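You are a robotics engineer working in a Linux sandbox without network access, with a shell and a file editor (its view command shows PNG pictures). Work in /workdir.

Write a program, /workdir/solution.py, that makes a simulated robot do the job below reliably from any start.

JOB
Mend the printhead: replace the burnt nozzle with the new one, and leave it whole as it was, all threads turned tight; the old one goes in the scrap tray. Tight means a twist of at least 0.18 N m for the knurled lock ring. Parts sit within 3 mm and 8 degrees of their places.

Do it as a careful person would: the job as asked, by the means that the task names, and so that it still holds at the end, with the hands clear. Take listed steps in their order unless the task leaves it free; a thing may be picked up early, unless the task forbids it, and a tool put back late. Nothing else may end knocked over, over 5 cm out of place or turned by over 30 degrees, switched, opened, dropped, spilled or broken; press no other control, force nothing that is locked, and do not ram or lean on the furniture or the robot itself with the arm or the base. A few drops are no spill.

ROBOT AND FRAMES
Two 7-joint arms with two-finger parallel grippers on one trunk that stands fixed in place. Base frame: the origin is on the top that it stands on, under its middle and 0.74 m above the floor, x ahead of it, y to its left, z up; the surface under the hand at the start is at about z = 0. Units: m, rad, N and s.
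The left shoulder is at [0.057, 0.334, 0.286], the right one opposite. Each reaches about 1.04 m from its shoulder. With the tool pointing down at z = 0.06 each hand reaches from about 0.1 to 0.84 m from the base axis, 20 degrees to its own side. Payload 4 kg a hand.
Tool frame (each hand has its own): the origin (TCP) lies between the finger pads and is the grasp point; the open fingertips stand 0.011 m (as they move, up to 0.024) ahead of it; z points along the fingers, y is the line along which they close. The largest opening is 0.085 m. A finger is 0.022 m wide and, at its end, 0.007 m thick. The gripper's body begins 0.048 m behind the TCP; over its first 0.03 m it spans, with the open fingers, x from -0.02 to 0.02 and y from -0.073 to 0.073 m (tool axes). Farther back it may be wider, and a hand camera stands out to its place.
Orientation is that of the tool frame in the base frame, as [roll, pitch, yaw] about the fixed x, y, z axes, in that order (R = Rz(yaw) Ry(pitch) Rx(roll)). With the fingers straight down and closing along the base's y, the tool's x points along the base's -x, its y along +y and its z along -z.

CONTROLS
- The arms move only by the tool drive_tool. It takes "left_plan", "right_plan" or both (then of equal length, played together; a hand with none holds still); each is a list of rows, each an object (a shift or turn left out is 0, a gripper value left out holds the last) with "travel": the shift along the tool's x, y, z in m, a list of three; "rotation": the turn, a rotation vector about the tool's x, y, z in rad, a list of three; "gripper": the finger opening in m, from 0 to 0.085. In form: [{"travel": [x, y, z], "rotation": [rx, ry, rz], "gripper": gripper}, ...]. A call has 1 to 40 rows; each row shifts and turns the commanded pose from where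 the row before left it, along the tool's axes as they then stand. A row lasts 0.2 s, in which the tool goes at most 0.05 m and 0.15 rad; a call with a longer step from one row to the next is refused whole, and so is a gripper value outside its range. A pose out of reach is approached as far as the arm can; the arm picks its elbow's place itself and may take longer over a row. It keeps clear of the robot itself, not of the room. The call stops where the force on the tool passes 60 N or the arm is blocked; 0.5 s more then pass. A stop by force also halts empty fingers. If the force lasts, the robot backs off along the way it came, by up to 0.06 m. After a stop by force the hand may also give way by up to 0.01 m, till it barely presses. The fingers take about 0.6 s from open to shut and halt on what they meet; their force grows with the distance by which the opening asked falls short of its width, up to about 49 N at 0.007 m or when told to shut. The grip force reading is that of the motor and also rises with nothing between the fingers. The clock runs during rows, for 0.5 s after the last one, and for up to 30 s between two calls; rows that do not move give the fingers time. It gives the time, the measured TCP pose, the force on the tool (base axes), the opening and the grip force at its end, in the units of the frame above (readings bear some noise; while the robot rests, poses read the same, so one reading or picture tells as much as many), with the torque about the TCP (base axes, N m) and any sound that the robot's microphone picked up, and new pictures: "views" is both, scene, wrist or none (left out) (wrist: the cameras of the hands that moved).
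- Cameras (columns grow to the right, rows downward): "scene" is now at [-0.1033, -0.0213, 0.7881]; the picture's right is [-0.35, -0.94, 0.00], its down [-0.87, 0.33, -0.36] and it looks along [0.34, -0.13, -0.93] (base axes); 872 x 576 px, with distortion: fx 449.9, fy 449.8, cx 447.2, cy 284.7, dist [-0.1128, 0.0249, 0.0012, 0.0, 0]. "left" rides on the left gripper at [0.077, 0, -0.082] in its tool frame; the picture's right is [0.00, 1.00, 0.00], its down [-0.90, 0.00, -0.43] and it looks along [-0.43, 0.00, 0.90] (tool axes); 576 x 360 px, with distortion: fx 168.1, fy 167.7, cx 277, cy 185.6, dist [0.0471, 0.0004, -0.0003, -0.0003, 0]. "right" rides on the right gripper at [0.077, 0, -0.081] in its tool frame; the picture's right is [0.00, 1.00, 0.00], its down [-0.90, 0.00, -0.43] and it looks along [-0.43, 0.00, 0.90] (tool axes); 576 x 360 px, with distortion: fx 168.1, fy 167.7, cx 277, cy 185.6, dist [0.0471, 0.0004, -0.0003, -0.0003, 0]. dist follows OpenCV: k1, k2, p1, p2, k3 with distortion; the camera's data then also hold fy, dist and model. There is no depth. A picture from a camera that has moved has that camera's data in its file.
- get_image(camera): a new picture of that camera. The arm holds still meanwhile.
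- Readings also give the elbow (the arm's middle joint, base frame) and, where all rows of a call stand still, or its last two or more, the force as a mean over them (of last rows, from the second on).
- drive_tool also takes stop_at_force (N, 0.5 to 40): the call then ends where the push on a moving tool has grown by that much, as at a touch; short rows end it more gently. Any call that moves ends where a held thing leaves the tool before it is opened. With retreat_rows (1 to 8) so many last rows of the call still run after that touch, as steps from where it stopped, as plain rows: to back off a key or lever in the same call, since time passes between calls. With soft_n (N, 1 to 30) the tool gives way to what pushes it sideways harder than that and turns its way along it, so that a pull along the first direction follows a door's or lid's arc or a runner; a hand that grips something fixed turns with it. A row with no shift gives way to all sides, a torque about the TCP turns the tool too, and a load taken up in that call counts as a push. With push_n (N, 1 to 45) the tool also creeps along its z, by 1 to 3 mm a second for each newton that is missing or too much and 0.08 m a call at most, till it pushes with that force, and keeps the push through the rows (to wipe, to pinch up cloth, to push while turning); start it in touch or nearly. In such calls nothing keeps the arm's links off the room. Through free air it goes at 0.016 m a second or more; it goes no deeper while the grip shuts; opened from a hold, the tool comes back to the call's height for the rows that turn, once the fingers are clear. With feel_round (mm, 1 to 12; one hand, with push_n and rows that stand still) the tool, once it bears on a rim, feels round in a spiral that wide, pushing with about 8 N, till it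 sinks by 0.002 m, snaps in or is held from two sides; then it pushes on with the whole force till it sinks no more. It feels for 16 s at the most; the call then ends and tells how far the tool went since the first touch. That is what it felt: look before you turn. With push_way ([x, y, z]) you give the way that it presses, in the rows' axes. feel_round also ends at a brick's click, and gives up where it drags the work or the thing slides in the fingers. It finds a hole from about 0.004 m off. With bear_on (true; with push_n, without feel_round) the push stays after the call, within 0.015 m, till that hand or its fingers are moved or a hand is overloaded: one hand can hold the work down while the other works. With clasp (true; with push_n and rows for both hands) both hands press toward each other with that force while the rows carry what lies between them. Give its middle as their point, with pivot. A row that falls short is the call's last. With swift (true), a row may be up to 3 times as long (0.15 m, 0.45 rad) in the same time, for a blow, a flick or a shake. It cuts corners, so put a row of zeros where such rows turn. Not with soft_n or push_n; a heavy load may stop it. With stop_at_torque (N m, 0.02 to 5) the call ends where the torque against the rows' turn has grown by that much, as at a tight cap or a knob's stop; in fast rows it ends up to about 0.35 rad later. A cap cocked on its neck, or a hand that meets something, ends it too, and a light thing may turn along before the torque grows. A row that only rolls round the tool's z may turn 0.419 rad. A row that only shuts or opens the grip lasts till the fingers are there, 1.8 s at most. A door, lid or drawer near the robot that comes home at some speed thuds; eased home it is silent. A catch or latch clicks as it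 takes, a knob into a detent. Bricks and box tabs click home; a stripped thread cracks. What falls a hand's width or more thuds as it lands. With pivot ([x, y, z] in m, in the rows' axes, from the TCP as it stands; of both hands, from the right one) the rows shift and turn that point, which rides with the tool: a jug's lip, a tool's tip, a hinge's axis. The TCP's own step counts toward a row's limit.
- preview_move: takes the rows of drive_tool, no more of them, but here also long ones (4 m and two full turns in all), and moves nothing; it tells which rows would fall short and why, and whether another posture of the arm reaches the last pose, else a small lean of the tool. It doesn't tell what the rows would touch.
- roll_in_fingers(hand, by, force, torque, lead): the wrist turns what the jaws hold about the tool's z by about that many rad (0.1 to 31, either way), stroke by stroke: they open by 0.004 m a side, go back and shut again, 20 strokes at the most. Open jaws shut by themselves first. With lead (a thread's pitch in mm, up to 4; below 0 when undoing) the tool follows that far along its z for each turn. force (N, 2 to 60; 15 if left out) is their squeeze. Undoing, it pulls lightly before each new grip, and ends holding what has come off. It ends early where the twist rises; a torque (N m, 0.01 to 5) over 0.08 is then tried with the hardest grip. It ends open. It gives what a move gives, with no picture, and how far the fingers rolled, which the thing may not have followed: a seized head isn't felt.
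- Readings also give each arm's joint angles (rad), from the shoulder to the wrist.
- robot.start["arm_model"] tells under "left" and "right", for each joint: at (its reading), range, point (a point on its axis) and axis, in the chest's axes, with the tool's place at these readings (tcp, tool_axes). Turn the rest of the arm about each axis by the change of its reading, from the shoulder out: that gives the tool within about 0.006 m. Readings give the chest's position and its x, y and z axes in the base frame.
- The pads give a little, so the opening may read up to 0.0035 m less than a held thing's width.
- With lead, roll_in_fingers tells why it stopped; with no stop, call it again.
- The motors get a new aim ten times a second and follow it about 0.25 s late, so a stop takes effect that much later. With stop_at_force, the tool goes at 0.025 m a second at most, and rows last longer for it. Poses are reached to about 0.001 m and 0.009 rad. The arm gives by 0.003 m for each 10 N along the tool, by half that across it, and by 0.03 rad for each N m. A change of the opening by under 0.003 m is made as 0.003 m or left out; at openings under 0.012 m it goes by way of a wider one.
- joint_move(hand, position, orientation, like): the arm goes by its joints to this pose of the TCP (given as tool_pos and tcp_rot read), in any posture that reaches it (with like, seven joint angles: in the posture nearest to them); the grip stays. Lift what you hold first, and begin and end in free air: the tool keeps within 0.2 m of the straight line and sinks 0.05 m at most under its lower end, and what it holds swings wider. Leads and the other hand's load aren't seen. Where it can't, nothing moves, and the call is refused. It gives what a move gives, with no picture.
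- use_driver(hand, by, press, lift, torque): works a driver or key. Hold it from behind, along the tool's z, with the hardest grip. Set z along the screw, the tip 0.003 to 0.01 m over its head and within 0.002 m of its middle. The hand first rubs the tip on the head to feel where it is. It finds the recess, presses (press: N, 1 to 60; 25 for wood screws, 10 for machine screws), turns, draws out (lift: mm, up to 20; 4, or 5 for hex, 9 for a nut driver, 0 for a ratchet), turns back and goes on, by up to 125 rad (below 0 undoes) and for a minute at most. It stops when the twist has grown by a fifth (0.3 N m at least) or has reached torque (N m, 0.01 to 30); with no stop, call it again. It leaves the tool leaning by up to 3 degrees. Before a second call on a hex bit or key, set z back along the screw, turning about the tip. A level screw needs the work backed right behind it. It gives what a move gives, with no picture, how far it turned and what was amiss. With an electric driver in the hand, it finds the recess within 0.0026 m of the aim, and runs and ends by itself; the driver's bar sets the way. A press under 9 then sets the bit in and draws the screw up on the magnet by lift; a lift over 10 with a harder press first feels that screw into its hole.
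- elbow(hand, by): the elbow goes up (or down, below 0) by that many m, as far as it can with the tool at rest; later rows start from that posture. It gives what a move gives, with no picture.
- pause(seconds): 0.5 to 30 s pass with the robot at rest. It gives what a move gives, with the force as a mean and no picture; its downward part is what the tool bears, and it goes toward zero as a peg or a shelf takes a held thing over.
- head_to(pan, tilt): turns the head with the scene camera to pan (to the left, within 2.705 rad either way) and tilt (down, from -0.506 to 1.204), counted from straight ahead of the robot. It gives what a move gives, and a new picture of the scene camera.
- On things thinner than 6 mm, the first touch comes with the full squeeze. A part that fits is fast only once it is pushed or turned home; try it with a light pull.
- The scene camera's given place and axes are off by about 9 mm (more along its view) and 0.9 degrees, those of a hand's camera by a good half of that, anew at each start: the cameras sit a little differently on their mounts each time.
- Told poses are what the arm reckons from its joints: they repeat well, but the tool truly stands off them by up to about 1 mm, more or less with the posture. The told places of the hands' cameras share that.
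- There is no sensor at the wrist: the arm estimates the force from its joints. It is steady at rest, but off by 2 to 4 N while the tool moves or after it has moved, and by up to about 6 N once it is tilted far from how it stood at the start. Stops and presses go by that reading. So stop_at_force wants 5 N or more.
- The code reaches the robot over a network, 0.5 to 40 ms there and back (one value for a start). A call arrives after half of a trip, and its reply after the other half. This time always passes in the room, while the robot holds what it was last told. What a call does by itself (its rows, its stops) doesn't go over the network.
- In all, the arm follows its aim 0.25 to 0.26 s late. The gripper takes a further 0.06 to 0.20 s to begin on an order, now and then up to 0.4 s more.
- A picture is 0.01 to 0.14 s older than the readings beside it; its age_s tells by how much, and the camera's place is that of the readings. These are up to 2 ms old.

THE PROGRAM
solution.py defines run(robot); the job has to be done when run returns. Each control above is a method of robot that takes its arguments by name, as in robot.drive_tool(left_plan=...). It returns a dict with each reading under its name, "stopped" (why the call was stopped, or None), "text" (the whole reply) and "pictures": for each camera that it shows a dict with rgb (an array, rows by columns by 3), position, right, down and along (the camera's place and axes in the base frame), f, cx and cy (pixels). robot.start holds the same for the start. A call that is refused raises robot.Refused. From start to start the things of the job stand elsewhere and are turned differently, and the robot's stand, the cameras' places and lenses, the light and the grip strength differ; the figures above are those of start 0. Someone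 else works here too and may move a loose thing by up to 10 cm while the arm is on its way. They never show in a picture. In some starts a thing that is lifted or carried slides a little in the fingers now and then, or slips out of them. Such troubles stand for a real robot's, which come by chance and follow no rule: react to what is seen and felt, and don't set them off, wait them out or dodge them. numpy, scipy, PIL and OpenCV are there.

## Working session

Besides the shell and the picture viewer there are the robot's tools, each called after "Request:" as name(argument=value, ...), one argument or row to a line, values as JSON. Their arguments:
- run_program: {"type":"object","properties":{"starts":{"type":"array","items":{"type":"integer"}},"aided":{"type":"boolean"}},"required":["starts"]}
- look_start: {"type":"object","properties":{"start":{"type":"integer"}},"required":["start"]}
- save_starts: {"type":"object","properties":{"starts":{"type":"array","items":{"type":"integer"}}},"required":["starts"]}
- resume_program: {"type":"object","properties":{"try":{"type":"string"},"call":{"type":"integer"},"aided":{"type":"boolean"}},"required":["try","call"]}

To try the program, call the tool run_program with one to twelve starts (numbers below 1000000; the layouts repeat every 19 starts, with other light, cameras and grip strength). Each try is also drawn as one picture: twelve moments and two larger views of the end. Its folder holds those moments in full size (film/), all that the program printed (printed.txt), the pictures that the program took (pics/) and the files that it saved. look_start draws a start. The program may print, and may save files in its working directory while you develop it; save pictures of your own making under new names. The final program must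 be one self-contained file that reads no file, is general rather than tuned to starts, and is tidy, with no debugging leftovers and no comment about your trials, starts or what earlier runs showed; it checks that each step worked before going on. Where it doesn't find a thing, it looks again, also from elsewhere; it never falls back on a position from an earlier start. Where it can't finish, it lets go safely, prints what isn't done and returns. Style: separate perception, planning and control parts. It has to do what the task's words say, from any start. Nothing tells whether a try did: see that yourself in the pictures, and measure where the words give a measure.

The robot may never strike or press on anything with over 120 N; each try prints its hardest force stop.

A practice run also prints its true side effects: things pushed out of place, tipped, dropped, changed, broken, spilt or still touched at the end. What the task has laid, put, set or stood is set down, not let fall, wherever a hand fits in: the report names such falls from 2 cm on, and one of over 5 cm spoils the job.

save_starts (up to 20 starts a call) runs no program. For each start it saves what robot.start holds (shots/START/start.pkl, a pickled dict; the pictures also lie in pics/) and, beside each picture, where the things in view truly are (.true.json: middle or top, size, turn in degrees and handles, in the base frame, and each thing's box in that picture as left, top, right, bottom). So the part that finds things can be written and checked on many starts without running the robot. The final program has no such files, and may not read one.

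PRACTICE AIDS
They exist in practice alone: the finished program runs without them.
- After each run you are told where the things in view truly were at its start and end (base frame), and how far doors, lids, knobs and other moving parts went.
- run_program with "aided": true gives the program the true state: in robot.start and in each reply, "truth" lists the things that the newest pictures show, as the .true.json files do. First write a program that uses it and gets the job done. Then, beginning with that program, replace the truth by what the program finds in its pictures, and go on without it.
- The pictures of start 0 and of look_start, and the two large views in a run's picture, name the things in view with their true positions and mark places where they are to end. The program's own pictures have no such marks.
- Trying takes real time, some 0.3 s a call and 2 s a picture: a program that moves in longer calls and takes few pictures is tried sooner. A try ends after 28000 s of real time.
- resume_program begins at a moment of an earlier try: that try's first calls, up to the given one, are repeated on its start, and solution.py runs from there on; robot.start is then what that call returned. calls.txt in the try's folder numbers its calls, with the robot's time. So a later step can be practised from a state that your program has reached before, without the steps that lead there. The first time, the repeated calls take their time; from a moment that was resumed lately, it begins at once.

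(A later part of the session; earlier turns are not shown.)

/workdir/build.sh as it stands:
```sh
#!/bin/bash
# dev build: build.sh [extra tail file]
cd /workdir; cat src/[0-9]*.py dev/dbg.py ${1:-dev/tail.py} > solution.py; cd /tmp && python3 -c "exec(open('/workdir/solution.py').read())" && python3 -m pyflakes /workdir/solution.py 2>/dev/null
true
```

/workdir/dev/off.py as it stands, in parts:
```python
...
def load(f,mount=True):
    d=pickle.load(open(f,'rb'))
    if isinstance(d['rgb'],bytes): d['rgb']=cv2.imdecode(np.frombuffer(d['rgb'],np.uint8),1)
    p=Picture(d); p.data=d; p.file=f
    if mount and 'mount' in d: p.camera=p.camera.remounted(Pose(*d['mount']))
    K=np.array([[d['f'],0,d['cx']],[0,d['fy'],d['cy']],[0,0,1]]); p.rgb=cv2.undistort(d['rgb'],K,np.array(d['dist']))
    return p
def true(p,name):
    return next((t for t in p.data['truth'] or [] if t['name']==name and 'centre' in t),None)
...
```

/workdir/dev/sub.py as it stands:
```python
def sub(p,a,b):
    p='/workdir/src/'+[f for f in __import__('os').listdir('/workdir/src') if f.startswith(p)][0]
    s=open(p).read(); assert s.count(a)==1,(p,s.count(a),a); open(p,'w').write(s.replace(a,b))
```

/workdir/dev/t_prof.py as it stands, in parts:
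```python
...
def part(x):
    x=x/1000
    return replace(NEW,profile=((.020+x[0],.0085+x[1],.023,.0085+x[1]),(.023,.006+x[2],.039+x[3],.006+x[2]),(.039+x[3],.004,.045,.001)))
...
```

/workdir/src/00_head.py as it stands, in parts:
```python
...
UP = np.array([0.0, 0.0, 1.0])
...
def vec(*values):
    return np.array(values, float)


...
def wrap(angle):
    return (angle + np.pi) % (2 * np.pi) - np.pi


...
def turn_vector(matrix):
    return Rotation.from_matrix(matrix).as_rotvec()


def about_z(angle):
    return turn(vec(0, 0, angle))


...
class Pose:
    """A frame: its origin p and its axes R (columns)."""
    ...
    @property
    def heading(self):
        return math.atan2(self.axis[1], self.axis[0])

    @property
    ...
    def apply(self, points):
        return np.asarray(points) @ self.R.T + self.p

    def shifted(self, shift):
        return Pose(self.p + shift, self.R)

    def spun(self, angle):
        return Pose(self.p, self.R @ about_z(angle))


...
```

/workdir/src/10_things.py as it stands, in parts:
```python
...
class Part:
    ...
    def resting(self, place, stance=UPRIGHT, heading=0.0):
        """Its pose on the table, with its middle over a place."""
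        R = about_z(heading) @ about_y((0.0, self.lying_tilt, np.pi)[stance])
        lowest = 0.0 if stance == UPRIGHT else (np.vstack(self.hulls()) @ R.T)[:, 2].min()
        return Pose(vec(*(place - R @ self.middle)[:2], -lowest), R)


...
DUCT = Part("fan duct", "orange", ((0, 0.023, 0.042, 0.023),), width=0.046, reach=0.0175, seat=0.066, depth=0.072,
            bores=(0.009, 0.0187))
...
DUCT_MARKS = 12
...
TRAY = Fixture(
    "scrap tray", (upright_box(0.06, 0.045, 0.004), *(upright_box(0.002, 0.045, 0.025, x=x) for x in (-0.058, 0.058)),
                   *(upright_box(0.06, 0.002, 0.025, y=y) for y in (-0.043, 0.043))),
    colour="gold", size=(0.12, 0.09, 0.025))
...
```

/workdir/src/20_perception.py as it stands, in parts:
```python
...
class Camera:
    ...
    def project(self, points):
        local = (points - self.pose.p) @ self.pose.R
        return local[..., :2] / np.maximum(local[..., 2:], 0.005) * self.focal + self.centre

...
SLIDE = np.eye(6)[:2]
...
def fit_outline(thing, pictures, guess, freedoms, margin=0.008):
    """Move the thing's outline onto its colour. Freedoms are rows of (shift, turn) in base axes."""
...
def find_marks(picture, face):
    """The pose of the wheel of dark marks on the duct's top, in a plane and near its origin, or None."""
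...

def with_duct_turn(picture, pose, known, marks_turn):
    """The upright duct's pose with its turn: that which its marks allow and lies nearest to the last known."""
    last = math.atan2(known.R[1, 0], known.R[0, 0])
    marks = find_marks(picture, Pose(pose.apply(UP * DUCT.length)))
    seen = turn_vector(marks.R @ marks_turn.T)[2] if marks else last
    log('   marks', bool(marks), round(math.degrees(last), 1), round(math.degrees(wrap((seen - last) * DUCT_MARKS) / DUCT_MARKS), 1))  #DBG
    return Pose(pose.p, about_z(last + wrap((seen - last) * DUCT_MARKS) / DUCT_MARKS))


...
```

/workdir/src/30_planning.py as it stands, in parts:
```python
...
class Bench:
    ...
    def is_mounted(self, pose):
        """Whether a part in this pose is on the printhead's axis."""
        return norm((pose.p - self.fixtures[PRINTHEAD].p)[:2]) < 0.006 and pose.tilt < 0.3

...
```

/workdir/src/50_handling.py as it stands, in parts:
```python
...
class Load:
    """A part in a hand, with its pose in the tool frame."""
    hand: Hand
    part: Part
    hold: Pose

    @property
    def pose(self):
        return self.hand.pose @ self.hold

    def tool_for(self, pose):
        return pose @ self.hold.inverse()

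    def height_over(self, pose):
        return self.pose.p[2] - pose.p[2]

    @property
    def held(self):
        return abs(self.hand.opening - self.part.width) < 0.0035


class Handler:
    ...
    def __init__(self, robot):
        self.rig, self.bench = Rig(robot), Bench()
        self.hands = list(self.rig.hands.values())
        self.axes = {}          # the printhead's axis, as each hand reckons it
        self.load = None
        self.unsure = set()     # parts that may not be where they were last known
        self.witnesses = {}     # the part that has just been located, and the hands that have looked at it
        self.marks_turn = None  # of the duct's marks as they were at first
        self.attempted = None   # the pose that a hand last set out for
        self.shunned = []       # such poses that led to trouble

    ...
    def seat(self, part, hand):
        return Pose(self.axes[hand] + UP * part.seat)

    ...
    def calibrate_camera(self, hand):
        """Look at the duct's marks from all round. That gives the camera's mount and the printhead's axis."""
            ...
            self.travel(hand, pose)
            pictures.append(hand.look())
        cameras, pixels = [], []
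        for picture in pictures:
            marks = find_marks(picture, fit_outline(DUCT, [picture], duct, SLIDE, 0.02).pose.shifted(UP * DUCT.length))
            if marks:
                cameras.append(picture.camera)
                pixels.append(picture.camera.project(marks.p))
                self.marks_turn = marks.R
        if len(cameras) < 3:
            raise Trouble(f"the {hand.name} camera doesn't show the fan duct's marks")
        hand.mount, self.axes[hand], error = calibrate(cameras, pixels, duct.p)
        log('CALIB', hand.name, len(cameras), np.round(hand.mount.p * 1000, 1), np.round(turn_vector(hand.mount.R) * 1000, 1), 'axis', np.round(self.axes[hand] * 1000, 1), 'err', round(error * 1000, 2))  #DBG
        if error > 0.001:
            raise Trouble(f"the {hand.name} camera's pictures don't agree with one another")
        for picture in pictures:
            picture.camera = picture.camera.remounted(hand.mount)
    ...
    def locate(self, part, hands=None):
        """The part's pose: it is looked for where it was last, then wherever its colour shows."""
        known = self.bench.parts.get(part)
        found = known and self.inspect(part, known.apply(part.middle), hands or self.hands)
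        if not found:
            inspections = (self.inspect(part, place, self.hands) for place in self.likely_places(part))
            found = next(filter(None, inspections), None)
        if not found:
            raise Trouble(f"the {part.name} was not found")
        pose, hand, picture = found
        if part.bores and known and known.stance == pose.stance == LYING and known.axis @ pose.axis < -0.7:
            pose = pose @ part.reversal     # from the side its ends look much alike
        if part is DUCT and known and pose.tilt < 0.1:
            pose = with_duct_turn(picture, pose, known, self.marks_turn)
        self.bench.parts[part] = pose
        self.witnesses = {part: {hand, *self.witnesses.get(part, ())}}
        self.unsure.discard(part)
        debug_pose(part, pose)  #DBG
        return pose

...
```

Request:
run_program(
  starts=[73,74,75,76,77,78,79,80,81,82,83,84],
)

```text
start 73: the program ran to its end; ended at 576 s after 201 calls; force stops 0; side effects: none; picture: runs/031_start73/film.png
truly, at the start (base frame, m): new nozzle middle [0.214, 0.116, 0.031], turned 39.0 degrees; fan duct middle [0.34, -0.035, 0.087], turned -90.0 degrees; burnt nozzle middle [0.34, -0.035, 0.097], turned -90.0 degrees; scrap tray top [0.34, -0.275, 0.004], turned -90.0 degrees; scrap tray middle [0.34, -0.275, 0.013], turned -90.0 degrees; nozzle holder middle [0.225, 0.082, 0.014], turned -65.0 degrees; printhead leaflet middle [0.583, -0.037, 0.133], turned -107.0 degrees
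truly, at the end (base frame, m): new nozzle middle [0.34, -0.035, 0.097], turned 16.0 degrees; knurled lock ring middle [0.34, -0.035, 0.094], turned -151.0 degrees; fan duct middle [0.34, -0.035, 0.087], turned -91.0 degrees; burnt nozzle middle [0.35, -0.274, 0.012], turned -166.0 degrees; scrap tray top [0.34, -0.275, 0.004], turned -90.0 degrees; scrap tray middle [0.34, -0.275, 0.013], turned -90.0 degrees; nozzle holder middle [0.225, 0.082, 0.014], turned -65.0 degrees
Done.

start 74: the program ran to its end; ended at 557 s after 197 calls; force stops 0; side effects: none; picture: runs/031_start74/film.png
truly, at the start (base frame, m): new nozzle middle [0.063, 0.104, 0.023], turned 150.0 degrees; fan duct middle [0.29, 0.115, 0.087], turned -90.0 degrees; burnt nozzle middle [0.29, 0.115, 0.097], turned -90.0 degrees; scrap tray top [0.29, -0.125, 0.004], turned -90.0 degrees; printhead leaflet middle [0.53, 0.07, 0.133], turned -70.0 degrees; scrap tray middle [0.29, -0.125, 0.013], turned -90.0 degrees; nozzle holder middle [0.27, 0.305, 0.014], turned -90.0 degrees
truly, at the end (base frame, m): new nozzle middle [0.29, 0.115, 0.097], turned 120.0 degrees; knurled lock ring middle [0.29, 0.115, 0.094], turned -146.0 degrees; fan duct middle [0.29, 0.115, 0.087], turned -90.0 degrees; burnt nozzle middle [0.294, -0.125, 0.012], turned -144.0 degrees; scrap tray top [0.29, -0.125, 0.004], turned -90.0 degrees; nozzle holder middle [0.27, 0.305, 0.014], turned -90.0 degrees; scrap tray middle [0.29, -0.125, 0.013], turned -90.0 degrees; printhead leaflet middle [0.53, 0.07, 0.133], turned -70.0 degrees
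Done.

start 75: the program ran to its end; ended at 536 s after 195 calls; force stops 0; side effects: none; picture: runs/031_start75/film.png
truly, at the start (base frame, m): new nozzle middle [0.158, 0.343, 0.023], turned 46.0 degrees; knurled lock ring middle [0.29, 0.065, 0.094], turned -90.0 degrees; fan duct middle [0.29, 0.065, 0.087], turned -90.0 degrees; burnt nozzle middle [0.29, 0.065, 0.097], turned -90.0 degrees; scrap tray top [0.29, -0.175, 0.004], turned -90.0 degrees; printhead leaflet middle [0.486, 0.157, 0.133], turned -99.0 degrees; scrap tray middle [0.29, -0.175, 0.013], turned -90.0 degrees; nozzle holder middle [0.27, 0.255, 0.014], turned -90.0 degrees
truly, at the end (base frame, m): new nozzle middle [0.29, 0.065, 0.097], turned 107.0 degrees; knurled lock ring middle [0.29, 0.065, 0.094], turned -148.0 degrees; fan duct middle [0.29, 0.065, 0.087], turned -89.0 degrees; burnt nozzle middle [0.294, -0.183, 0.012], turned -145.0 degrees; scrap tray top [0.29, -0.175, 0.004], turned -90.0 degrees; printhead leaflet middle [0.486, 0.157, 0.133], turned -99.0 degrees; nozzle holder middle [0.27, 0.255, 0.014], turned -90.0 degrees; scrap tray middle [0.29, -0.175, 0.013], turned -90.0 degrees
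Done.

start 76: the program ran to its end; ended at 528 s after 194 calls; force stops 0; side effects: none; picture: runs/031_start76/film.png
truly, at the start (base frame, m): new nozzle middle [0.158, 0.051, 0.023], turned -156.0 degrees; knurled lock ring middle [0.29, 0.065, 0.094], turned -90.0 degrees; fan duct middle [0.29, 0.065, 0.087], turned -90.0 degrees; burnt nozzle middle [0.29, 0.065, 0.097], turned -90.0 degrees; scrap tray top [0.29, -0.175, 0.004], turned -90.0 degrees; printhead leaflet middle [0.622, -0.008, 0.133], turned -90.0 degrees; scrap tray middle [0.29, -0.175, 0.013], turned -90.0 degrees; nozzle holder middle [0.27, 0.255, 0.014], turned -90.0 degrees
truly, at the end (base frame, m): new nozzle middle [0.29, 0.065, 0.097], turned -171.0 degrees; fan duct middle [0.29, 0.065, 0.087], turned -89.0 degrees; burnt nozzle middle [0.299, -0.181, 0.012], turned -21.0 degrees; scrap tray top [0.29, -0.175, 0.004], turned -90.0 degrees; nozzle holder middle [0.27, 0.255, 0.014], turned -90.0 degrees; scrap tray middle [0.29, -0.175, 0.013], turned -90.0 degrees
Done.

start 77: the program ran to its end; ended at 562 s after 204 calls; force stops 0; side effects: none; picture: runs/031_start77/film.png
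truly, at the start (base frame, m): new nozzle middle [0.18, 0.06, 0.023], turned 156.0 degrees; knurled lock ring middle [0.34, 0.115, 0.094], turned -90.0 degrees; fan duct middle [0.34, 0.115, 0.087], turned -90.0 degrees; burnt nozzle middle [0.34, 0.115, 0.097], turned -90.0 degrees; scrap tray top [0.34, -0.125, 0.004], turned -90.0 degrees; nozzle holder middle [0.32, 0.305, 0.014], turned -90.0 degrees; printhead leaflet middle [0.653, 0.112, 0.133], turned -88.0 degrees; scrap tray middle [0.34, -0.125, 0.013], turned -90.0 degrees
truly, at the end (base frame, m): new nozzle middle [0.34, 0.115, 0.097], turned 140.0 degrees; fan duct middle [0.34, 0.115, 0.087], turned -90.0 degrees; burnt nozzle middle [0.341, -0.122, 0.012], turned -166.0 degrees; scrap tray top [0.34, -0.125, 0.004], turned -90.0 degrees; nozzle holder middle [0.32, 0.305, 0.014], turned -90.0 degrees; scrap tray middle [0.34, -0.125, 0.013], turned -90.0 degrees
Done.

start 78: the program ran to its end; ended at 815 s after 324 calls; force stops 0; side effects: none; picture: runs/031_start78/film.png
truly, at the start (base frame, m): new nozzle middle [0.141, 0.274, 0.029], turned -74.0 degrees; knurled lock ring middle [0.29, 0.065, 0.094], turned -90.0 degrees; fan duct middle [0.29, 0.065, 0.087], turned -90.0 degrees; burnt nozzle middle [0.29, 0.065, 0.097], turned -90.0 degrees; scrap tray top [0.29, -0.175, 0.004], turned -90.0 degrees; printhead leaflet middle [0.478, 0.139, 0.133], turned -98.0 degrees; scrap tray middle [0.29, -0.175, 0.013], turned -90.0 degrees; nozzle holder middle [0.165, 0.244, 0.014], turned -108.0 degrees
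truly, at the end (base frame, m): new nozzle middle [0.29, 0.065, 0.097], turned 29.0 degrees; knurled lock ring middle [0.29, 0.065, 0.094], turned -149.0 degrees; fan duct middle [0.29, 0.065, 0.087], turned -60.0 degrees; burnt nozzle middle [0.284, -0.179, 0.012], turned -178.0 degrees; scrap tray top [0.29, -0.175, 0.004], turned -90.0 degrees; printhead leaflet middle [0.478, 0.139, 0.133], turned -98.0 degrees; scrap tray middle [0.29, -0.175, 0.013], turned -90.0 degrees; nozzle holder middle [0.165, 0.244, 0.014], turned -109.0 degrees
Trouble: the right hand did not get there: stopped in row 7 (right hand): the held thing left the tool; the commanded pose is now the measured one.
Trouble: the right hand did not get there: stopped in row 10 (right hand): the held thing left the tool; the commanded pose is now the measured one.
Trouble: the right hand did not get there: stopped in row 11 (right hand): the held thing left the tool; the commanded pose is now the measured one.
Done.

start 79: the program ran to its end; ended at 554 s after 202 calls; force stops 0; side effects: none; picture: runs/031_start79/film.png
truly, at the start (base frame, m): new nozzle middle [0.124, 0.27, 0.023], turned -169.0 degrees; knurled lock ring middle [0.29, 0.115, 0.094], turned -90.0 degrees; fan duct middle [0.29, 0.115, 0.087], turned -90.0 degrees; burnt nozzle middle [0.29, 0.115, 0.097], turned -90.0 degrees; scrap tray top [0.29, -0.125, 0.004], turned -90.0 degrees; printhead leaflet middle [0.495, 0.192, 0.133], turned -97.0 degrees; nozzle holder middle [0.27, 0.305, 0.014], turned -90.0 degrees; scrap tray middle [0.29, -0.125, 0.013], turned -90.0 degrees
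truly, at the end (base frame, m): new nozzle middle [0.29, 0.115, 0.097], turned -80.0 degrees; knurled lock ring middle [0.29, 0.115, 0.094], turned -146.0 degrees; fan duct middle [0.29, 0.115, 0.087], turned -90.0 degrees; burnt nozzle middle [0.285, -0.138, 0.012], turned -150.0 degrees; scrap tray top [0.29, -0.125, 0.004], turned -90.0 degrees; printhead leaflet middle [0.495, 0.192, 0.133], turned -97.0 degrees; nozzle holder middle [0.27, 0.305, 0.014], turned -90.0 degrees; scrap tray middle [0.29, -0.125, 0.013], turned -90.0 degrees
Done.

start 80: the program ran to its end; ended at 589 s after 228 calls; force stops 0; side effects: none; picture: runs/031_start80/film.png
truly, at the start (base frame, m): new nozzle middle [0.281, -0.077, 0.023], turned -176.0 degrees; fan duct middle [0.24, 0.065, 0.087], turned -90.0 degrees; burnt nozzle middle [0.24, 0.065, 0.097], turned -90.0 degrees; scrap tray top [0.24, -0.175, 0.004], turned -90.0 degrees; printhead leaflet middle [0.489, -0.027, 0.133], turned -82.0 degrees; scrap tray middle [0.24, -0.175, 0.013], turned -90.0 degrees; nozzle holder middle [0.22, 0.255, 0.014], turned -90.0 degrees
truly, at the end (base frame, m): new nozzle middle [0.24, 0.065, 0.097], turned -160.0 degrees; knurled lock ring middle [0.24, 0.065, 0.094], turned -171.0 degrees; fan duct middle [0.24, 0.065, 0.087], turned -91.0 degrees; burnt nozzle middle [0.238, -0.177, 0.012], turned 33.0 degrees; scrap tray top [0.24, -0.175, 0.004], turned -90.0 degrees; nozzle holder middle [0.22, 0.255, 0.014], turned -90.0 degrees; scrap tray middle [0.24, -0.175, 0.013], turned -90.0 degrees; printhead leaflet middle [0.489, -0.027, 0.133], turned -82.0 degrees
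Trouble: the right hand did not get there: stopped in row 17 (right hand): the held thing left the tool; the commanded pose is now the measured one.
Done.

start 81: the program ran to its end; ended at 608 s after 206 calls; force stops 0; side effects: none; picture: runs/031_start81/film.png
truly, at the start (base frame, m): new nozzle middle [0.115, 0.053, 0.023], turned 105.0 degrees; knurled lock ring middle [0.29, -0.085, 0.094], turned -90.0 degrees; fan duct middle [0.29, -0.085, 0.087], turned -90.0 degrees; burnt nozzle middle [0.29, -0.085, 0.097], turned -90.0 degrees; scrap tray top [0.29, -0.325, 0.004], turned -90.0 degrees; printhead leaflet middle [0.511, -0.163, 0.133], turned -87.0 degrees; scrap tray middle [0.29, -0.325, 0.013], turned -90.0 degrees; nozzle holder middle [0.27, 0.105, 0.014], turned -90.0 degrees
truly, at the end (base frame, m): new nozzle middle [0.29, -0.085, 0.097], turned 76.0 degrees; knurled lock ring middle [0.29, -0.085, 0.094], turned -138.0 degrees; fan duct middle [0.29, -0.085, 0.087], turned -90.0 degrees; burnt nozzle middle [0.294, -0.316, 0.012], turned -35.0 degrees; scrap tray top [0.29, -0.326, 0.004], turned -90.0 degrees; scrap tray middle [0.29, -0.326, 0.013], turned -90.0 degrees; printhead leaflet middle [0.511, -0.163, 0.133], turned -87.0 degrees; nozzle holder middle [0.27, 0.105, 0.014], turned -90.0 degrees
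Done.

start 82: the program ran to its end; ended at 561 s after 203 calls; force stops 0; side effects: none; picture: runs/031_start82/film.png
truly, at the start (base frame, m): new nozzle middle [0.249, 0.063, 0.023], turned -51.0 degrees; fan duct middle [0.29, -0.035, 0.087], turned -90.0 degrees; burnt nozzle middle [0.29, -0.035, 0.097], turned -90.0 degrees; scrap tray top [0.29, -0.275, 0.004], turned -90.0 degrees; printhead leaflet middle [0.52, -0.037, 0.133], turned -105.0 degrees; nozzle holder middle [0.27, 0.155, 0.014], turned -90.0 degrees; scrap tray middle [0.29, -0.275, 0.013], turned -90.0 degrees
truly, at the end (base frame, m): new nozzle middle [0.29, -0.035, 0.097], turned -50.0 degrees; knurled lock ring middle [0.29, -0.035, 0.094], turned -148.0 degrees; fan duct middle [0.29, -0.035, 0.087], turned -90.0 degrees; burnt nozzle middle [0.292, -0.272, 0.012], turned -35.0 degrees; scrap tray top [0.29, -0.275, 0.004], turned -90.0 degrees; scrap tray middle [0.29, -0.275, 0.013], turned -90.0 degrees; nozzle holder middle [0.27, 0.155, 0.014], turned -90.0 degrees
Done.

start 83: the program ran to its end; ended at 629 s after 227 calls; force stops 0; side effects: none; picture: runs/031_start83/film.png
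truly, at the start (base frame, m): new nozzle middle [0.205, 0.293, 0.023], turned -159.0 degrees; knurled lock ring middle [0.19, 0.015, 0.094], turned -90.0 degrees; fan duct middle [0.19, 0.015, 0.087], turned -90.0 degrees; burnt nozzle middle [0.19, 0.015, 0.097], turned -90.0 degrees; scrap tray top [0.19, -0.225, 0.004], turned -90.0 degrees; printhead leaflet middle [0.448, -0.069, 0.133], turned -90.0 degrees; nozzle holder middle [0.17, 0.205, 0.014], turned -90.0 degrees; scrap tray middle [0.19, -0.225, 0.013], turned -90.0 degrees
truly, at the end (base frame, m): new nozzle middle [0.19, 0.015, 0.097], turned -159.0 degrees; knurled lock ring middle [0.19, 0.015, 0.094], turned -100.0 degrees; fan duct middle [0.19, 0.015, 0.087], turned -90.0 degrees; burnt nozzle middle [0.194, -0.228, 0.012], turned -100.0 degrees; scrap tray top [0.19, -0.225, 0.004], turned -90.0 degrees; scrap tray middle [0.19, -0.225, 0.013], turned -90.0 degrees; printhead leaflet middle [0.448, -0.069, 0.133], turned -90.0 degrees; nozzle holder middle [0.17, 0.205, 0.014], turned -90.0 degrees
Trouble: the right hand did not get there: stopped in row 16 (right hand): the held thing left the tool; the commanded pose is now the measured one.
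Done.

start 84: the program ran to its end; ended at 571 s after 197 calls; force stops 0; side effects: none; picture: runs/031_start84/film.png
truly, at the start (base frame, m): new nozzle middle [0.124, -0.028, 0.023], turned -147.0 degrees; fan duct middle [0.29, -0.035, 0.087], turned -90.0 degrees; burnt nozzle middle [0.29, -0.035, 0.097], turned -90.0 degrees; scrap tray top [0.29, -0.275, 0.004], turned -90.0 degrees; printhead leaflet middle [0.555, 0.033, 0.133], turned -87.0 degrees; scrap tray middle [0.29, -0.275, 0.013], turned -90.0 degrees; nozzle holder middle [0.27, 0.155, 0.014], turned -90.0 degrees
truly, at the end (base frame, m): new nozzle middle [0.29, -0.035, 0.097], turned -162.0 degrees; knurled lock ring middle [0.29, -0.035, 0.094], turned -145.0 degrees; fan duct middle [0.29, -0.035, 0.087], turned -90.0 degrees; burnt nozzle middle [0.287, -0.275, 0.012], turned 34.0 degrees; scrap tray top [0.29, -0.275, 0.004], turned -90.0 degrees; scrap tray middle [0.29, -0.275, 0.013], turned -90.0 degrees; nozzle holder middle [0.27, 0.155, 0.014], turned -90.0 degrees
Done.
```

View /workdir/runs/031_start78/film.png

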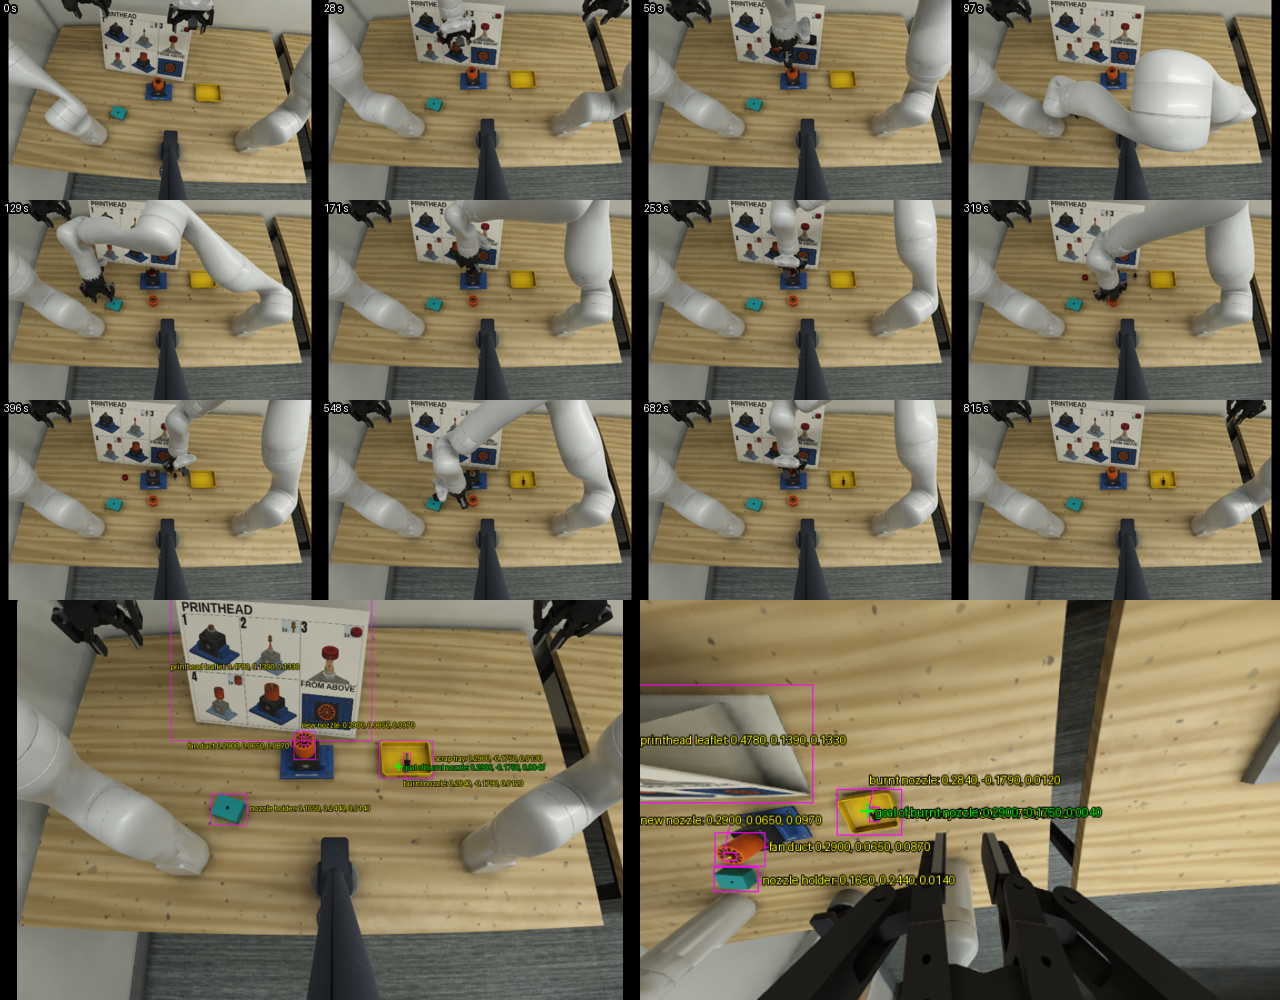

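```bash
cd /workdir && cp solution.py dev/solution_031.py && rm -rf src_bak_031 && cp -r src src_bak_031; for s in 78 80 83; do echo == $s; grep -n -i -E "left the tool|thud" runs/031_start$s/calls.txt | cut -c1-200; done; head -c 900 runs/031_start78/calls.txt; ls runs/031_start78/pics | grep png | tr '\n' ' '
```

```text
== 78
== 80
== 83
1 6.9 s joint_move
2 8.0 s drive_tool
3 15.5 s joint_move
4 16.4 s drive_tool
5 17.5 s head_to
6 27.6 s drive_tool
7 29.9 s drive_tool
8 31.2 s elbow
9 31.2 s get_image
10 32.8 s drive_tool
11 33.6 s elbow
12 33.6 s get_image
13 37.2 s drive_tool
14 37.2 s get_image
15 40.8 s drive_tool
16 40.8 s get_image
17 44.3 s drive_tool
18 44.4 s get_image
19 49.9 s drive_tool
20 56.0 s drive_tool
21 56.0 s get_image
22 57.4 s drive_tool
23 57.4 s get_image
24 61.0 s drive_tool
25 62.2 s elbow
26 62.2 s get_image
27 65.8 s drive_tool
28 66.8 s elbow
29 66.8 s get_image
30 70.6 s drive_tool
31 72.7 s elbow
32 72.7 s get_image
33 81.0 s drive_tool
34 82.0 s head_to
35 89.2 s drive_tool
36 89.2 s get_image
37 92.8 s drive_tool
38 92.8 s get_image
39 97.2 s drive_tool
40 98.4 s elbow
41 98.4 s get_image
42 101.5 s drive_tool
43 107.0 s drive_tool
44 107.9 s drive_tool
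45 110.2 s drive_tool
46 111.4 s 000_left.png 000_right.png 000_scene.png 007_scene.png 012_left.png 016_left.png 018_left.png 021_left.png 023_left.png 028_right.png 030_right.png 034_right.png 037_right.png 041_right.png 044_scene.png 047_right.png 049_right.png 053_right.png 068_right.png 071_right.png 074_right.png 077_right.png 080_right.png 084_right.png 087_right.png 089_right.png 093_right.png 137_right.png 139_right.png 142_right.png 145_right.png 148_right.png 151_right.png 153_right.png 156_right.png 159_right.png 161_right.png 165_right.png 168_right.png 170_right.png 173_right.png 177_right.png 180_right.png 182_right.png 185_right.png 191_right.png 197_right.png 205_right.png 207_right.png 211_right.png 213_right.png 215_right.png 218_right.png 224_right.png 231_right.png 233_right.png 237_right.png 239_right.png 241_right.png 244_right.png 246_right.png 250_right.png 253_right.png 255_right.png 257_right.png 260_right.png 262_right.png 264_right.png 268_right.png 273_right.png 286_right.png 291_right.png 294_right.png 297_right.png 303_right.png 314_right.png 335_right.png 338_right.png 341_right.png 344_right.png 350_right.png 359_right.png 368_right.png 
```

```bash
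cd /workdir && cat > dev/t_sym.py <<'E'
exec(open('/workdir/dev/off.py').read())
def log(*a): pass
N=241; xs=np.linspace(-0.028,0.028,N); plane=np.stack([*np.meshgrid(xs,-xs),np.zeros((N,N))],-1)
tops=[]; sides=[]
for f in sorted(glob.glob('runs/029_start*/*calibrate_camera.pkl')):
    p=load(f); t=true(p,'fan duct')
    if not t: continue
    duct=Pose(vec(*t['centre'][:2],DUCT.seat))
    fit=fit_outline(DUCT,[p],duct,SLIDE,0.02).pose
    m=find_marks(p,fit.shifted(UP*DUCT.length))
    if not m: continue
    px=p.camera.project(m.p+plane).astype(np.float32)
    tops.append(cv2.remap(p.rgb,px,None,cv2.INTER_CUBIC).astype(float))
print(len(tops)); top=np.mean(tops,0)
g=top.sum(2); c=N//2; ang=np.arange(720)*np.pi/360
for r in (0.011,0.015,0.019,0.021):
    v=cv2.remap(g.astype(np.float32),(c+r/0.028*c*np.cos(ang))[None].astype(np.float32),(c+r/0.028*c*np.sin(ang))[None].astype(np.float32),cv2.INTER_LINEAR)[0]
    F=np.abs(np.fft.rfft(v))/v.sum(); print(r,{k:round(F[k],3) for k in (1,2,3,4,6,12,24)})
Image.fromarray(cv2.resize(top.clip(0,255).astype(np.uint8),None,fx=2,fy=2)).save('/tmp/top.png')
E
OMP_NUM_THREADS=1 python3 dev/t_sym.py
```

```text
60
0.011 {1: np.float32(0.04), 2: np.float32(0.011), 3: np.float32(0.005), 4: np.float32(0.002), 6: np.float32(0.001), 12: np.float32(0.03), 24: np.float32(0.01)}
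0.015 {1: np.float32(0.048), 2: np.float32(0.007), 3: np.float32(0.005), 4: np.float32(0.003), 6: np.float32(0.001), 12: np.float32(0.331), 24: np.float32(0.079)}
0.019 {1: np.float32(0.048), 2: np.float32(0.005), 3: np.float32(0.003), 4: np.float32(0.002), 6: np.float32(0.001), 12: np.float32(0.136), 24: np.float32(0.01)}
0.021 {1: np.float32(0.047), 2: np.float32(0.005), 3: np.float32(0.003), 4: np.float32(0.002), 6: np.float32(0.0), 12: np.float32(0.0), 24: np.float32(0.001)}
```

View /tmp/top.png

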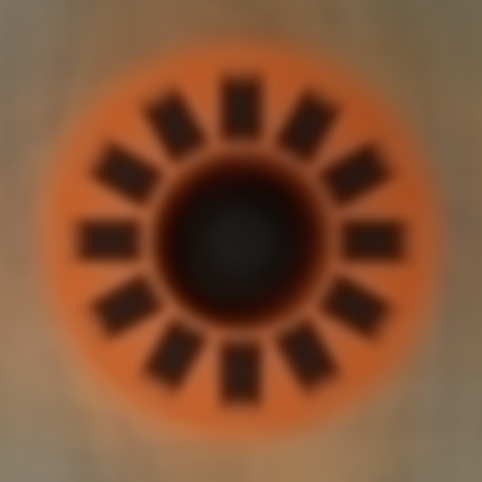

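```bash
cd /workdir && python3 - <<'E'
import glob,re
for f in sorted(glob.glob('runs/0[12]*_start*/log.txt')):
    s=open(f).read()
    m=re.search(r'STEP put the burnt(.*?)STEP put the new',s,re.S)
    if not m or 'TROUBLE' not in m[1]: continue
    t=m[1]; last=t[t.rindex('TROUBLE'):]
    print(f[5:-8], 'DROP' in t, 'set down again' if 'LOWERED' in last else 'LEFT IN TRAY', last.split('\n')[0][:90])
E
```

```text
022_start37 False set down again TROUBLE the right hand did not get there: stopped in row 7 (right hand): the held thing le
026_start57 True set down again TROUBLE the burnt nozzle can't be brought to lie well
026_start58 True set down again TROUBLE the burnt nozzle has left the fingers
026_start61 True set down again TROUBLE the burnt nozzle has left the fingers
026_start63 True set down again TROUBLE the burnt nozzle has left the fingers
026_start65 True set down again TROUBLE the burnt nozzle has left the fingers
026_start66 True set down again TROUBLE the burnt nozzle has left the fingers
026_start68 True set down again TROUBLE the burnt nozzle has left the fingers
027_start61 True set down again TROUBLE the burnt nozzle has left the fingers
027_start63 True set down again TROUBLE the burnt nozzle has left the fingers
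027_start64 True set down again TROUBLE the burnt nozzle has left the fingers
027_start66 True set down again TROUBLE the burnt nozzle has left the fingers
027_start68 True set down again TROUBLE the burnt nozzle has left the fingers
029_start57 True set down again TROUBLE the burnt nozzle has left the fingers
029_start58 True set down again TROUBLE the burnt nozzle has left the fingers
029_start60 True set down again TROUBLE the burnt nozzle has left the fingers
029_start62 True set down again TROUBLE the burnt nozzle has left the fingers
029_start64 True set down again TROUBLE the burnt nozzle has left the fingers
029_start65 True set down again TROUBLE the burnt nozzle has left the fingers
```

```bash
cd /workdir && python3 - <<'E'
from PIL import Image
import numpy as np
a=[np.asarray(Image.open(f'runs/031_start{s}/film.png').convert('RGB'))[:600] for s in (80,83)]
Image.fromarray(np.vstack(a)).save('/tmp/f.png')
E
for s in 80 83; do awk '{printf "%s:%s%s ", $1, int($2), substr($4,1,1)}' runs/031_start$s/calls.txt | cut -d' ' -f45-150; done
```

```text
45:112d 46:115d 47:118d 48:118d 49:119d 50:122d 51:123d 52:124d 53:125d 54:129d 55:131e 56:132d 57:134d 58:155r 59:162d 60:162d 61:175r 62:182d 63:183d 64:196r 65:203d 66:203d 67:216r 68:223d 69:224d 70:235r 71:237d 72:241d 73:242d 74:245d 75:246d 76:246g 77:250d 78:251e 79:251g 80:254d 81:256e 82:256g 83:262d 84:262g 85:265d 86:265g 87:271d 88:273e 89:273g 90:275d 91:275g 92:280d 93:280g 94:283d 95:284e 96:284g 97:289d 98:289g 99:293d 100:294e 101:294g 102:298d 103:300e 104:300g 105:301d 106:301g 107:305d 108:306e 109:306g 110:310d 111:312e 112:312g 113:313d 114:316d 115:317d 116:319d 117:320d 118:322d 119:326d 120:327e 121:327g 122:328d 123:331d 124:332d 125:334d 126:337d 127:338d 128:338g 129:343d 130:343g 131:352d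 132:353e 133:353g 134:361d 135:361g 136:364d 137:364g 138:368d 139:369e 140:369g 141:371d 142:377d 143:378d 144:380d 145:380g 146:381d 147:383d 148:386d 149:387d 150:388d
45:132d 46:133d 47:137d 48:139d 49:140d 50:143d 51:144d 52:145d 53:146d 54:151d 55:152e 56:153d 57:155d 58:176r 59:183d 60:184d 61:197r 62:204d 63:204d 64:217r 65:224d 66:225d 67:238r 68:245d 69:246d 70:256r 71:259d 72:262d 73:263d 74:268d 75:270e 76:272d 77:272g 78:280d 79:282d 80:282g 81:285d 82:287e 83:287g 84:294d 85:294g 86:298d 87:298g 88:304d 89:306e 90:306g 91:309d 92:310e 93:310g 94:316d 95:317e 96:317g 97:321d 98:323e 99:323g 100:326d 101:326g 102:331d 103:332e 104:332g 105:335d 106:336e 107:336g 108:338d 109:342d 110:343d 111:346d 112:347d 113:349d 114:356d 115:358e 116:358g 117:359d 118:361d 119:362d 120:363d 121:367d 122:368e 123:369d 124:369g 125:375d 126:375g 127:381d 128:382e 129:382g 130:390d 131:392e 132:392g 133:401d 134:402d 135:403e 136:403g 137:406d 138:408e 139:408g 140:411d 141:415d 142:416d 143:419d 144:419g 145:420d 146:422d 147:427d 148:428d 149:429d 150:432d
```

View /tmp/f.png

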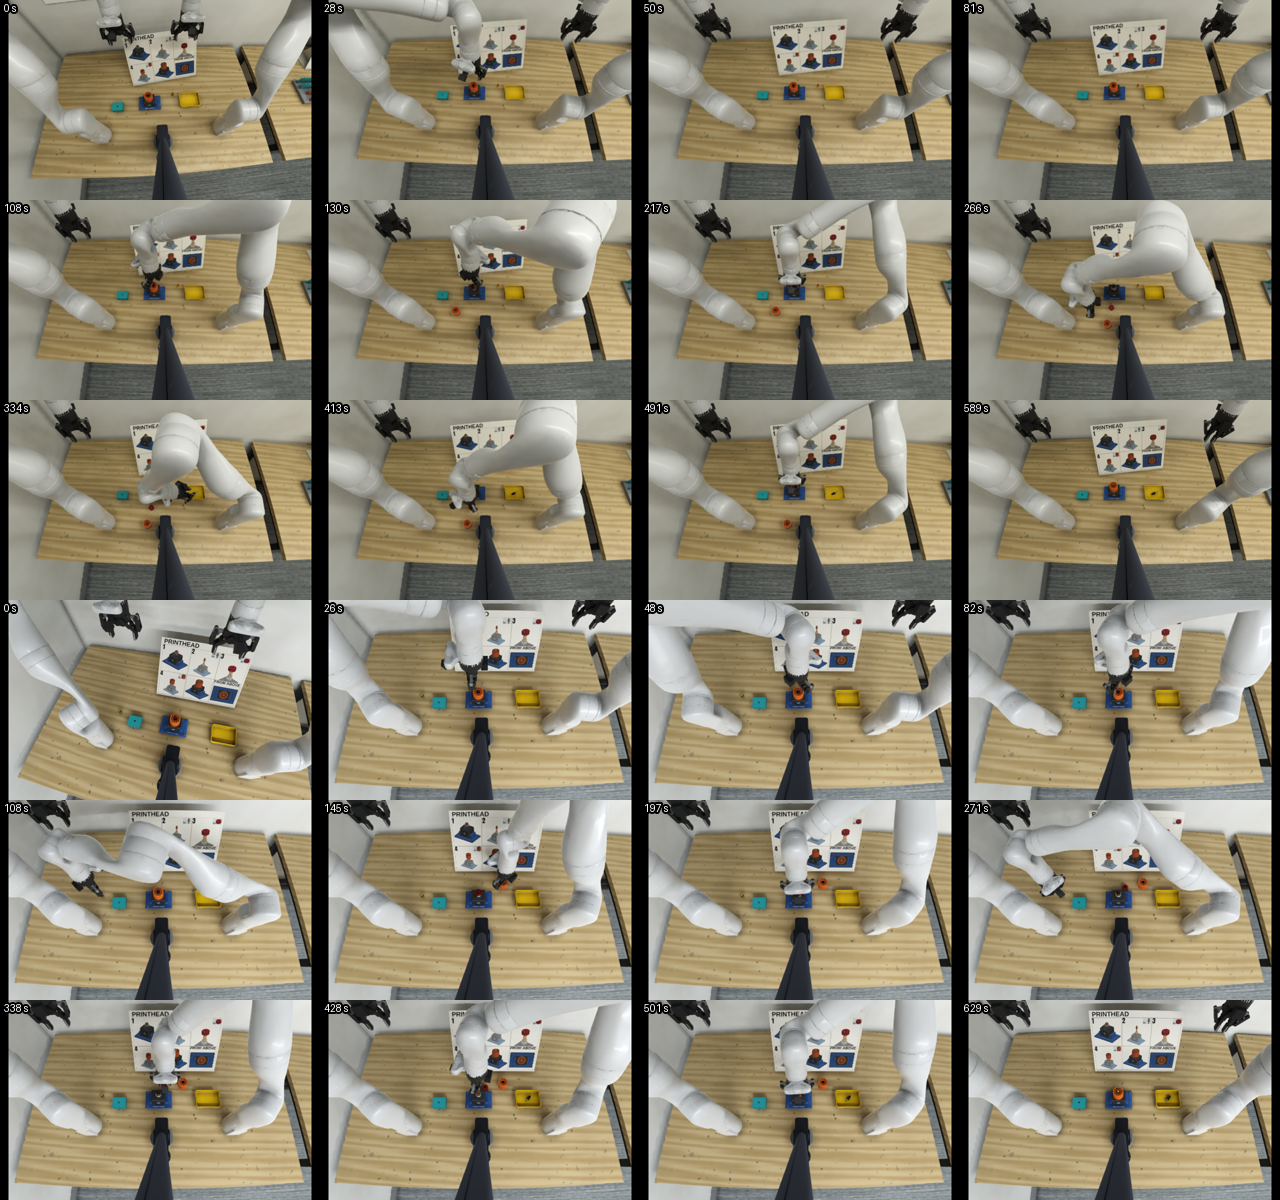

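```bash
cd /workdir && python3 - <<'E'
exec(open('dev/sub.py').read())
sub('00','''    @property
    def stance(self):''','''    @property
    def yaw(self):
        return math.atan2(self.R[1, 0], self.R[0, 0])

    @property
    def stance(self):''')
sub('00','''    def heading(self):
''','''    def heading(self):
        """Which way its axis leans."""
''')
sub('00','''    def yaw(self):
''','''    def yaw(self):
        """How far it is turned about the vertical."""
''')
sub('20','''    last = math.atan2(known.R[1, 0], known.R[0, 0])
    marks = find_marks(picture, Pose(pose.apply(UP * DUCT.length)))
    seen = turn_vector(marks.R @ marks_turn.T)[2] if marks else last
    log('   marks', bool(marks), round(math.degrees(last), 1), round(math.degrees(wrap((seen - last) * DUCT_MARKS) / DUCT_MARKS), 1))  #DBG
    return Pose(pose.p, about_z(last + wrap((seen - last) * DUCT_MARKS) / DUCT_MARKS))''','''    marks = find_marks(picture, Pose(pose.apply(UP * DUCT.length)))
    change = wrap((marks.yaw - marks_yaw - known.yaw) * DUCT_MARKS) / DUCT_MARKS if marks else 0.0
    log('   marks', bool(marks), round(math.degrees(known.yaw), 1), round(math.degrees(change), 1))  #DBG
    return Pose(pose.p, about_z(known.yaw + change))''')
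sub('20','def with_duct_turn(picture, pose, known, marks_turn):','def with_duct_turn(picture, pose, known, marks_yaw):')
sub('50','self.marks_turn = None  # of','self.marks_yaw = None   # of')
sub('50','self.marks_turn = marks.R','self.marks_yaw = marks.yaw')
sub('50','known, self.marks_turn)','known, self.marks_yaw)')
sub('50','''            self.load = None
            over_seat = self.bench.is_mounted(load.pose)
            self.bench.parts[load.part] = self.bench.seat(load.part) if over_seat else load.part.resting(load.pose.p)
''','''            self.load, part, lost_at = None, load.part, load.pose
            guess = self.bench.seat(part) if self.bench.is_mounted(lost_at) else part.resting(lost_at.p)
            self.bench.parts[part] = guess.spun(lost_at.yaw)
''')
E
grep -n "marks_turn" src/*.py dev/*.py | grep -v solution_0; sed -n '/def inspect/,/return None/p' src/50_handling.py; ./build.sh
```

```text
    def inspect(self, part, place, hands, again=2):
        """Look for the part at a place and round it. Returns its pose, the hand that saw it and a picture."""
        hand, pictures = self.look_round(part, place, hands)
        for point in meeting_points(part, pictures, place)[:3]:
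            sighting = find_pose(part, pictures, point)
            if sighting.agreement > 0.4 and norm(point - place) > 0.025 and again:
                self.bench.parts[part] = sighting.pose
                return self.inspect(part, point, self.hands, again - 1)
            if sighting.agreement > 0.55:
                return sighting.pose, hand, pictures[-1]
        return None
```

Request:
run_program(
  starts=[78,47,50,5],
  aided=true,
)

```text
start 78: the program ran to its end; ended at 744 s after 286 calls; force stops 0; side effects: none; picture: runs/032_start78/film.png
truly, at the start (base frame, m): new nozzle middle [0.141, 0.274, 0.029], turned -74.0 degrees; knurled lock ring middle [0.29, 0.065, 0.094], turned -90.0 degrees; fan duct middle [0.29, 0.065, 0.087], turned -90.0 degrees; burnt nozzle middle [0.29, 0.065, 0.097], turned -90.0 degrees; scrap tray top [0.29, -0.175, 0.004], turned -90.0 degrees; printhead leaflet middle [0.478, 0.139, 0.133], turned -98.0 degrees; scrap tray middle [0.29, -0.175, 0.013], turned -90.0 degrees; nozzle holder middle [0.165, 0.244, 0.014], turned -108.0 degrees
truly, at the end (base frame, m): new nozzle middle [0.29, 0.065, 0.097], turned 4.0 degrees; fan duct middle [0.29, 0.065, 0.087], turned -90.0 degrees; burnt nozzle middle [0.286, -0.174, 0.012], turned 95.0 degrees; scrap tray top [0.29, -0.175, 0.004], turned -90.0 degrees; printhead leaflet middle [0.478, 0.139, 0.133], turned -98.0 degrees; scrap tray middle [0.29, -0.175, 0.013], turned -90.0 degrees; nozzle holder middle [0.165, 0.244, 0.014], turned -109.0 degrees
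Trouble: the right hand did not get there: stopped in row 11 (right hand): the held thing left the tool; the commanded pose is now the measured one.
Done.

start 47: the program ran to its end; ended at 551 s after 202 calls; force stops 0; side effects: none; picture: runs/032_start47/film.png
truly, at the start (base frame, m): new nozzle middle [0.165, 0.196, 0.023], turned 133.0 degrees; knurled lock ring middle [0.34, 0.115, 0.094], turned -90.0 degrees; fan duct middle [0.34, 0.115, 0.087], turned -90.0 degrees; burnt nozzle middle [0.34, 0.115, 0.097], turned -90.0 degrees; scrap tray top [0.34, -0.125, 0.004], turned -90.0 degrees; scrap tray middle [0.34, -0.125, 0.013], turned -90.0 degrees; printhead leaflet middle [0.538, 0.143, 0.133], turned -96.0 degrees; nozzle holder middle [0.32, 0.305, 0.014], turned -90.0 degrees
truly, at the end (base frame, m): new nozzle middle [0.34, 0.115, 0.097], turned 118.0 degrees; knurled lock ring middle [0.34, 0.115, 0.094], turned -153.0 degrees; fan duct middle [0.34, 0.115, 0.087], turned -90.0 degrees; burnt nozzle middle [0.334, -0.134, 0.012], turned -173.0 degrees; scrap tray top [0.34, -0.125, 0.004], turned -90.0 degrees; nozzle holder middle [0.32, 0.305, 0.014], turned -90.0 degrees; printhead leaflet middle [0.538, 0.143, 0.133], turned -96.0 degrees; scrap tray middle [0.34, -0.125, 0.013], turned -90.0 degrees
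Done.

start 50: the program ran to its end; ended at 580 s after 214 calls; force stops 0; side effects: none; picture: runs/032_start50/film.png
truly, at the start (base frame, m): new nozzle middle [0.284, 0.236, 0.023], turned 79.0 degrees; knurled lock ring middle [0.34, 0.115, 0.094], turned -90.0 degrees; fan duct middle [0.34, 0.115, 0.087], turned -90.0 degrees; burnt nozzle middle [0.34, 0.115, 0.097], turned -90.0 degrees; scrap tray top [0.34, -0.125, 0.004], turned -90.0 degrees; printhead leaflet middle [0.565, 0.113, 0.133], turned -89.0 degrees; nozzle holder middle [0.32, 0.305, 0.014], turned -90.0 degrees; scrap tray middle [0.34, -0.125, 0.013], turned -90.0 degrees
truly, at the end (base frame, m): new nozzle middle [0.34, 0.115, 0.097], turned 65.0 degrees; fan duct middle [0.34, 0.115, 0.087], turned -95.0 degrees; burnt nozzle middle [0.34, -0.119, 0.012], turned -168.0 degrees; scrap tray top [0.34, -0.125, 0.004], turned -90.0 degrees; nozzle holder middle [0.32, 0.305, 0.014], turned -90.0 degrees; printhead leaflet middle [0.565, 0.113, 0.133], turned -89.0 degrees; scrap tray middle [0.34, -0.125, 0.013], turned -90.0 degrees
Done.

start 5: the program ran to its end; ended at 595 s after 210 calls; force stops 0; side effects: none; picture: runs/032_start5/film.png
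truly, at the start (base frame, m): new nozzle middle [0.115, 0.053, 0.023], turned 105.0 degrees; fan duct middle [0.29, -0.085, 0.087], turned -90.0 degrees; burnt nozzle middle [0.29, -0.085, 0.097], turned -90.0 degrees; scrap tray top [0.29, -0.325, 0.004], turned -90.0 degrees; printhead leaflet middle [0.511, -0.163, 0.133], turned -87.0 degrees; scrap tray middle [0.29, -0.325, 0.013], turned -90.0 degrees; nozzle holder middle [0.27, 0.105, 0.014], turned -90.0 degrees
truly, at the end (base frame, m): new nozzle middle [0.29, -0.085, 0.097], turned 75.0 degrees; knurled lock ring middle [0.29, -0.085, 0.094], turned -161.0 degrees; fan duct middle [0.29, -0.085, 0.087], turned -89.0 degrees; burnt nozzle middle [0.29, -0.323, 0.012], turned -32.0 degrees; scrap tray top [0.29, -0.325, 0.004], turned -90.0 degrees; scrap tray middle [0.29, -0.325, 0.013], turned -90.0 degrees; printhead leaflet middle [0.511, -0.163, 0.133], turned -87.0 degrees; nozzle holder middle [0.27, 0.105, 0.014], turned -90.0 degrees
Done.
```

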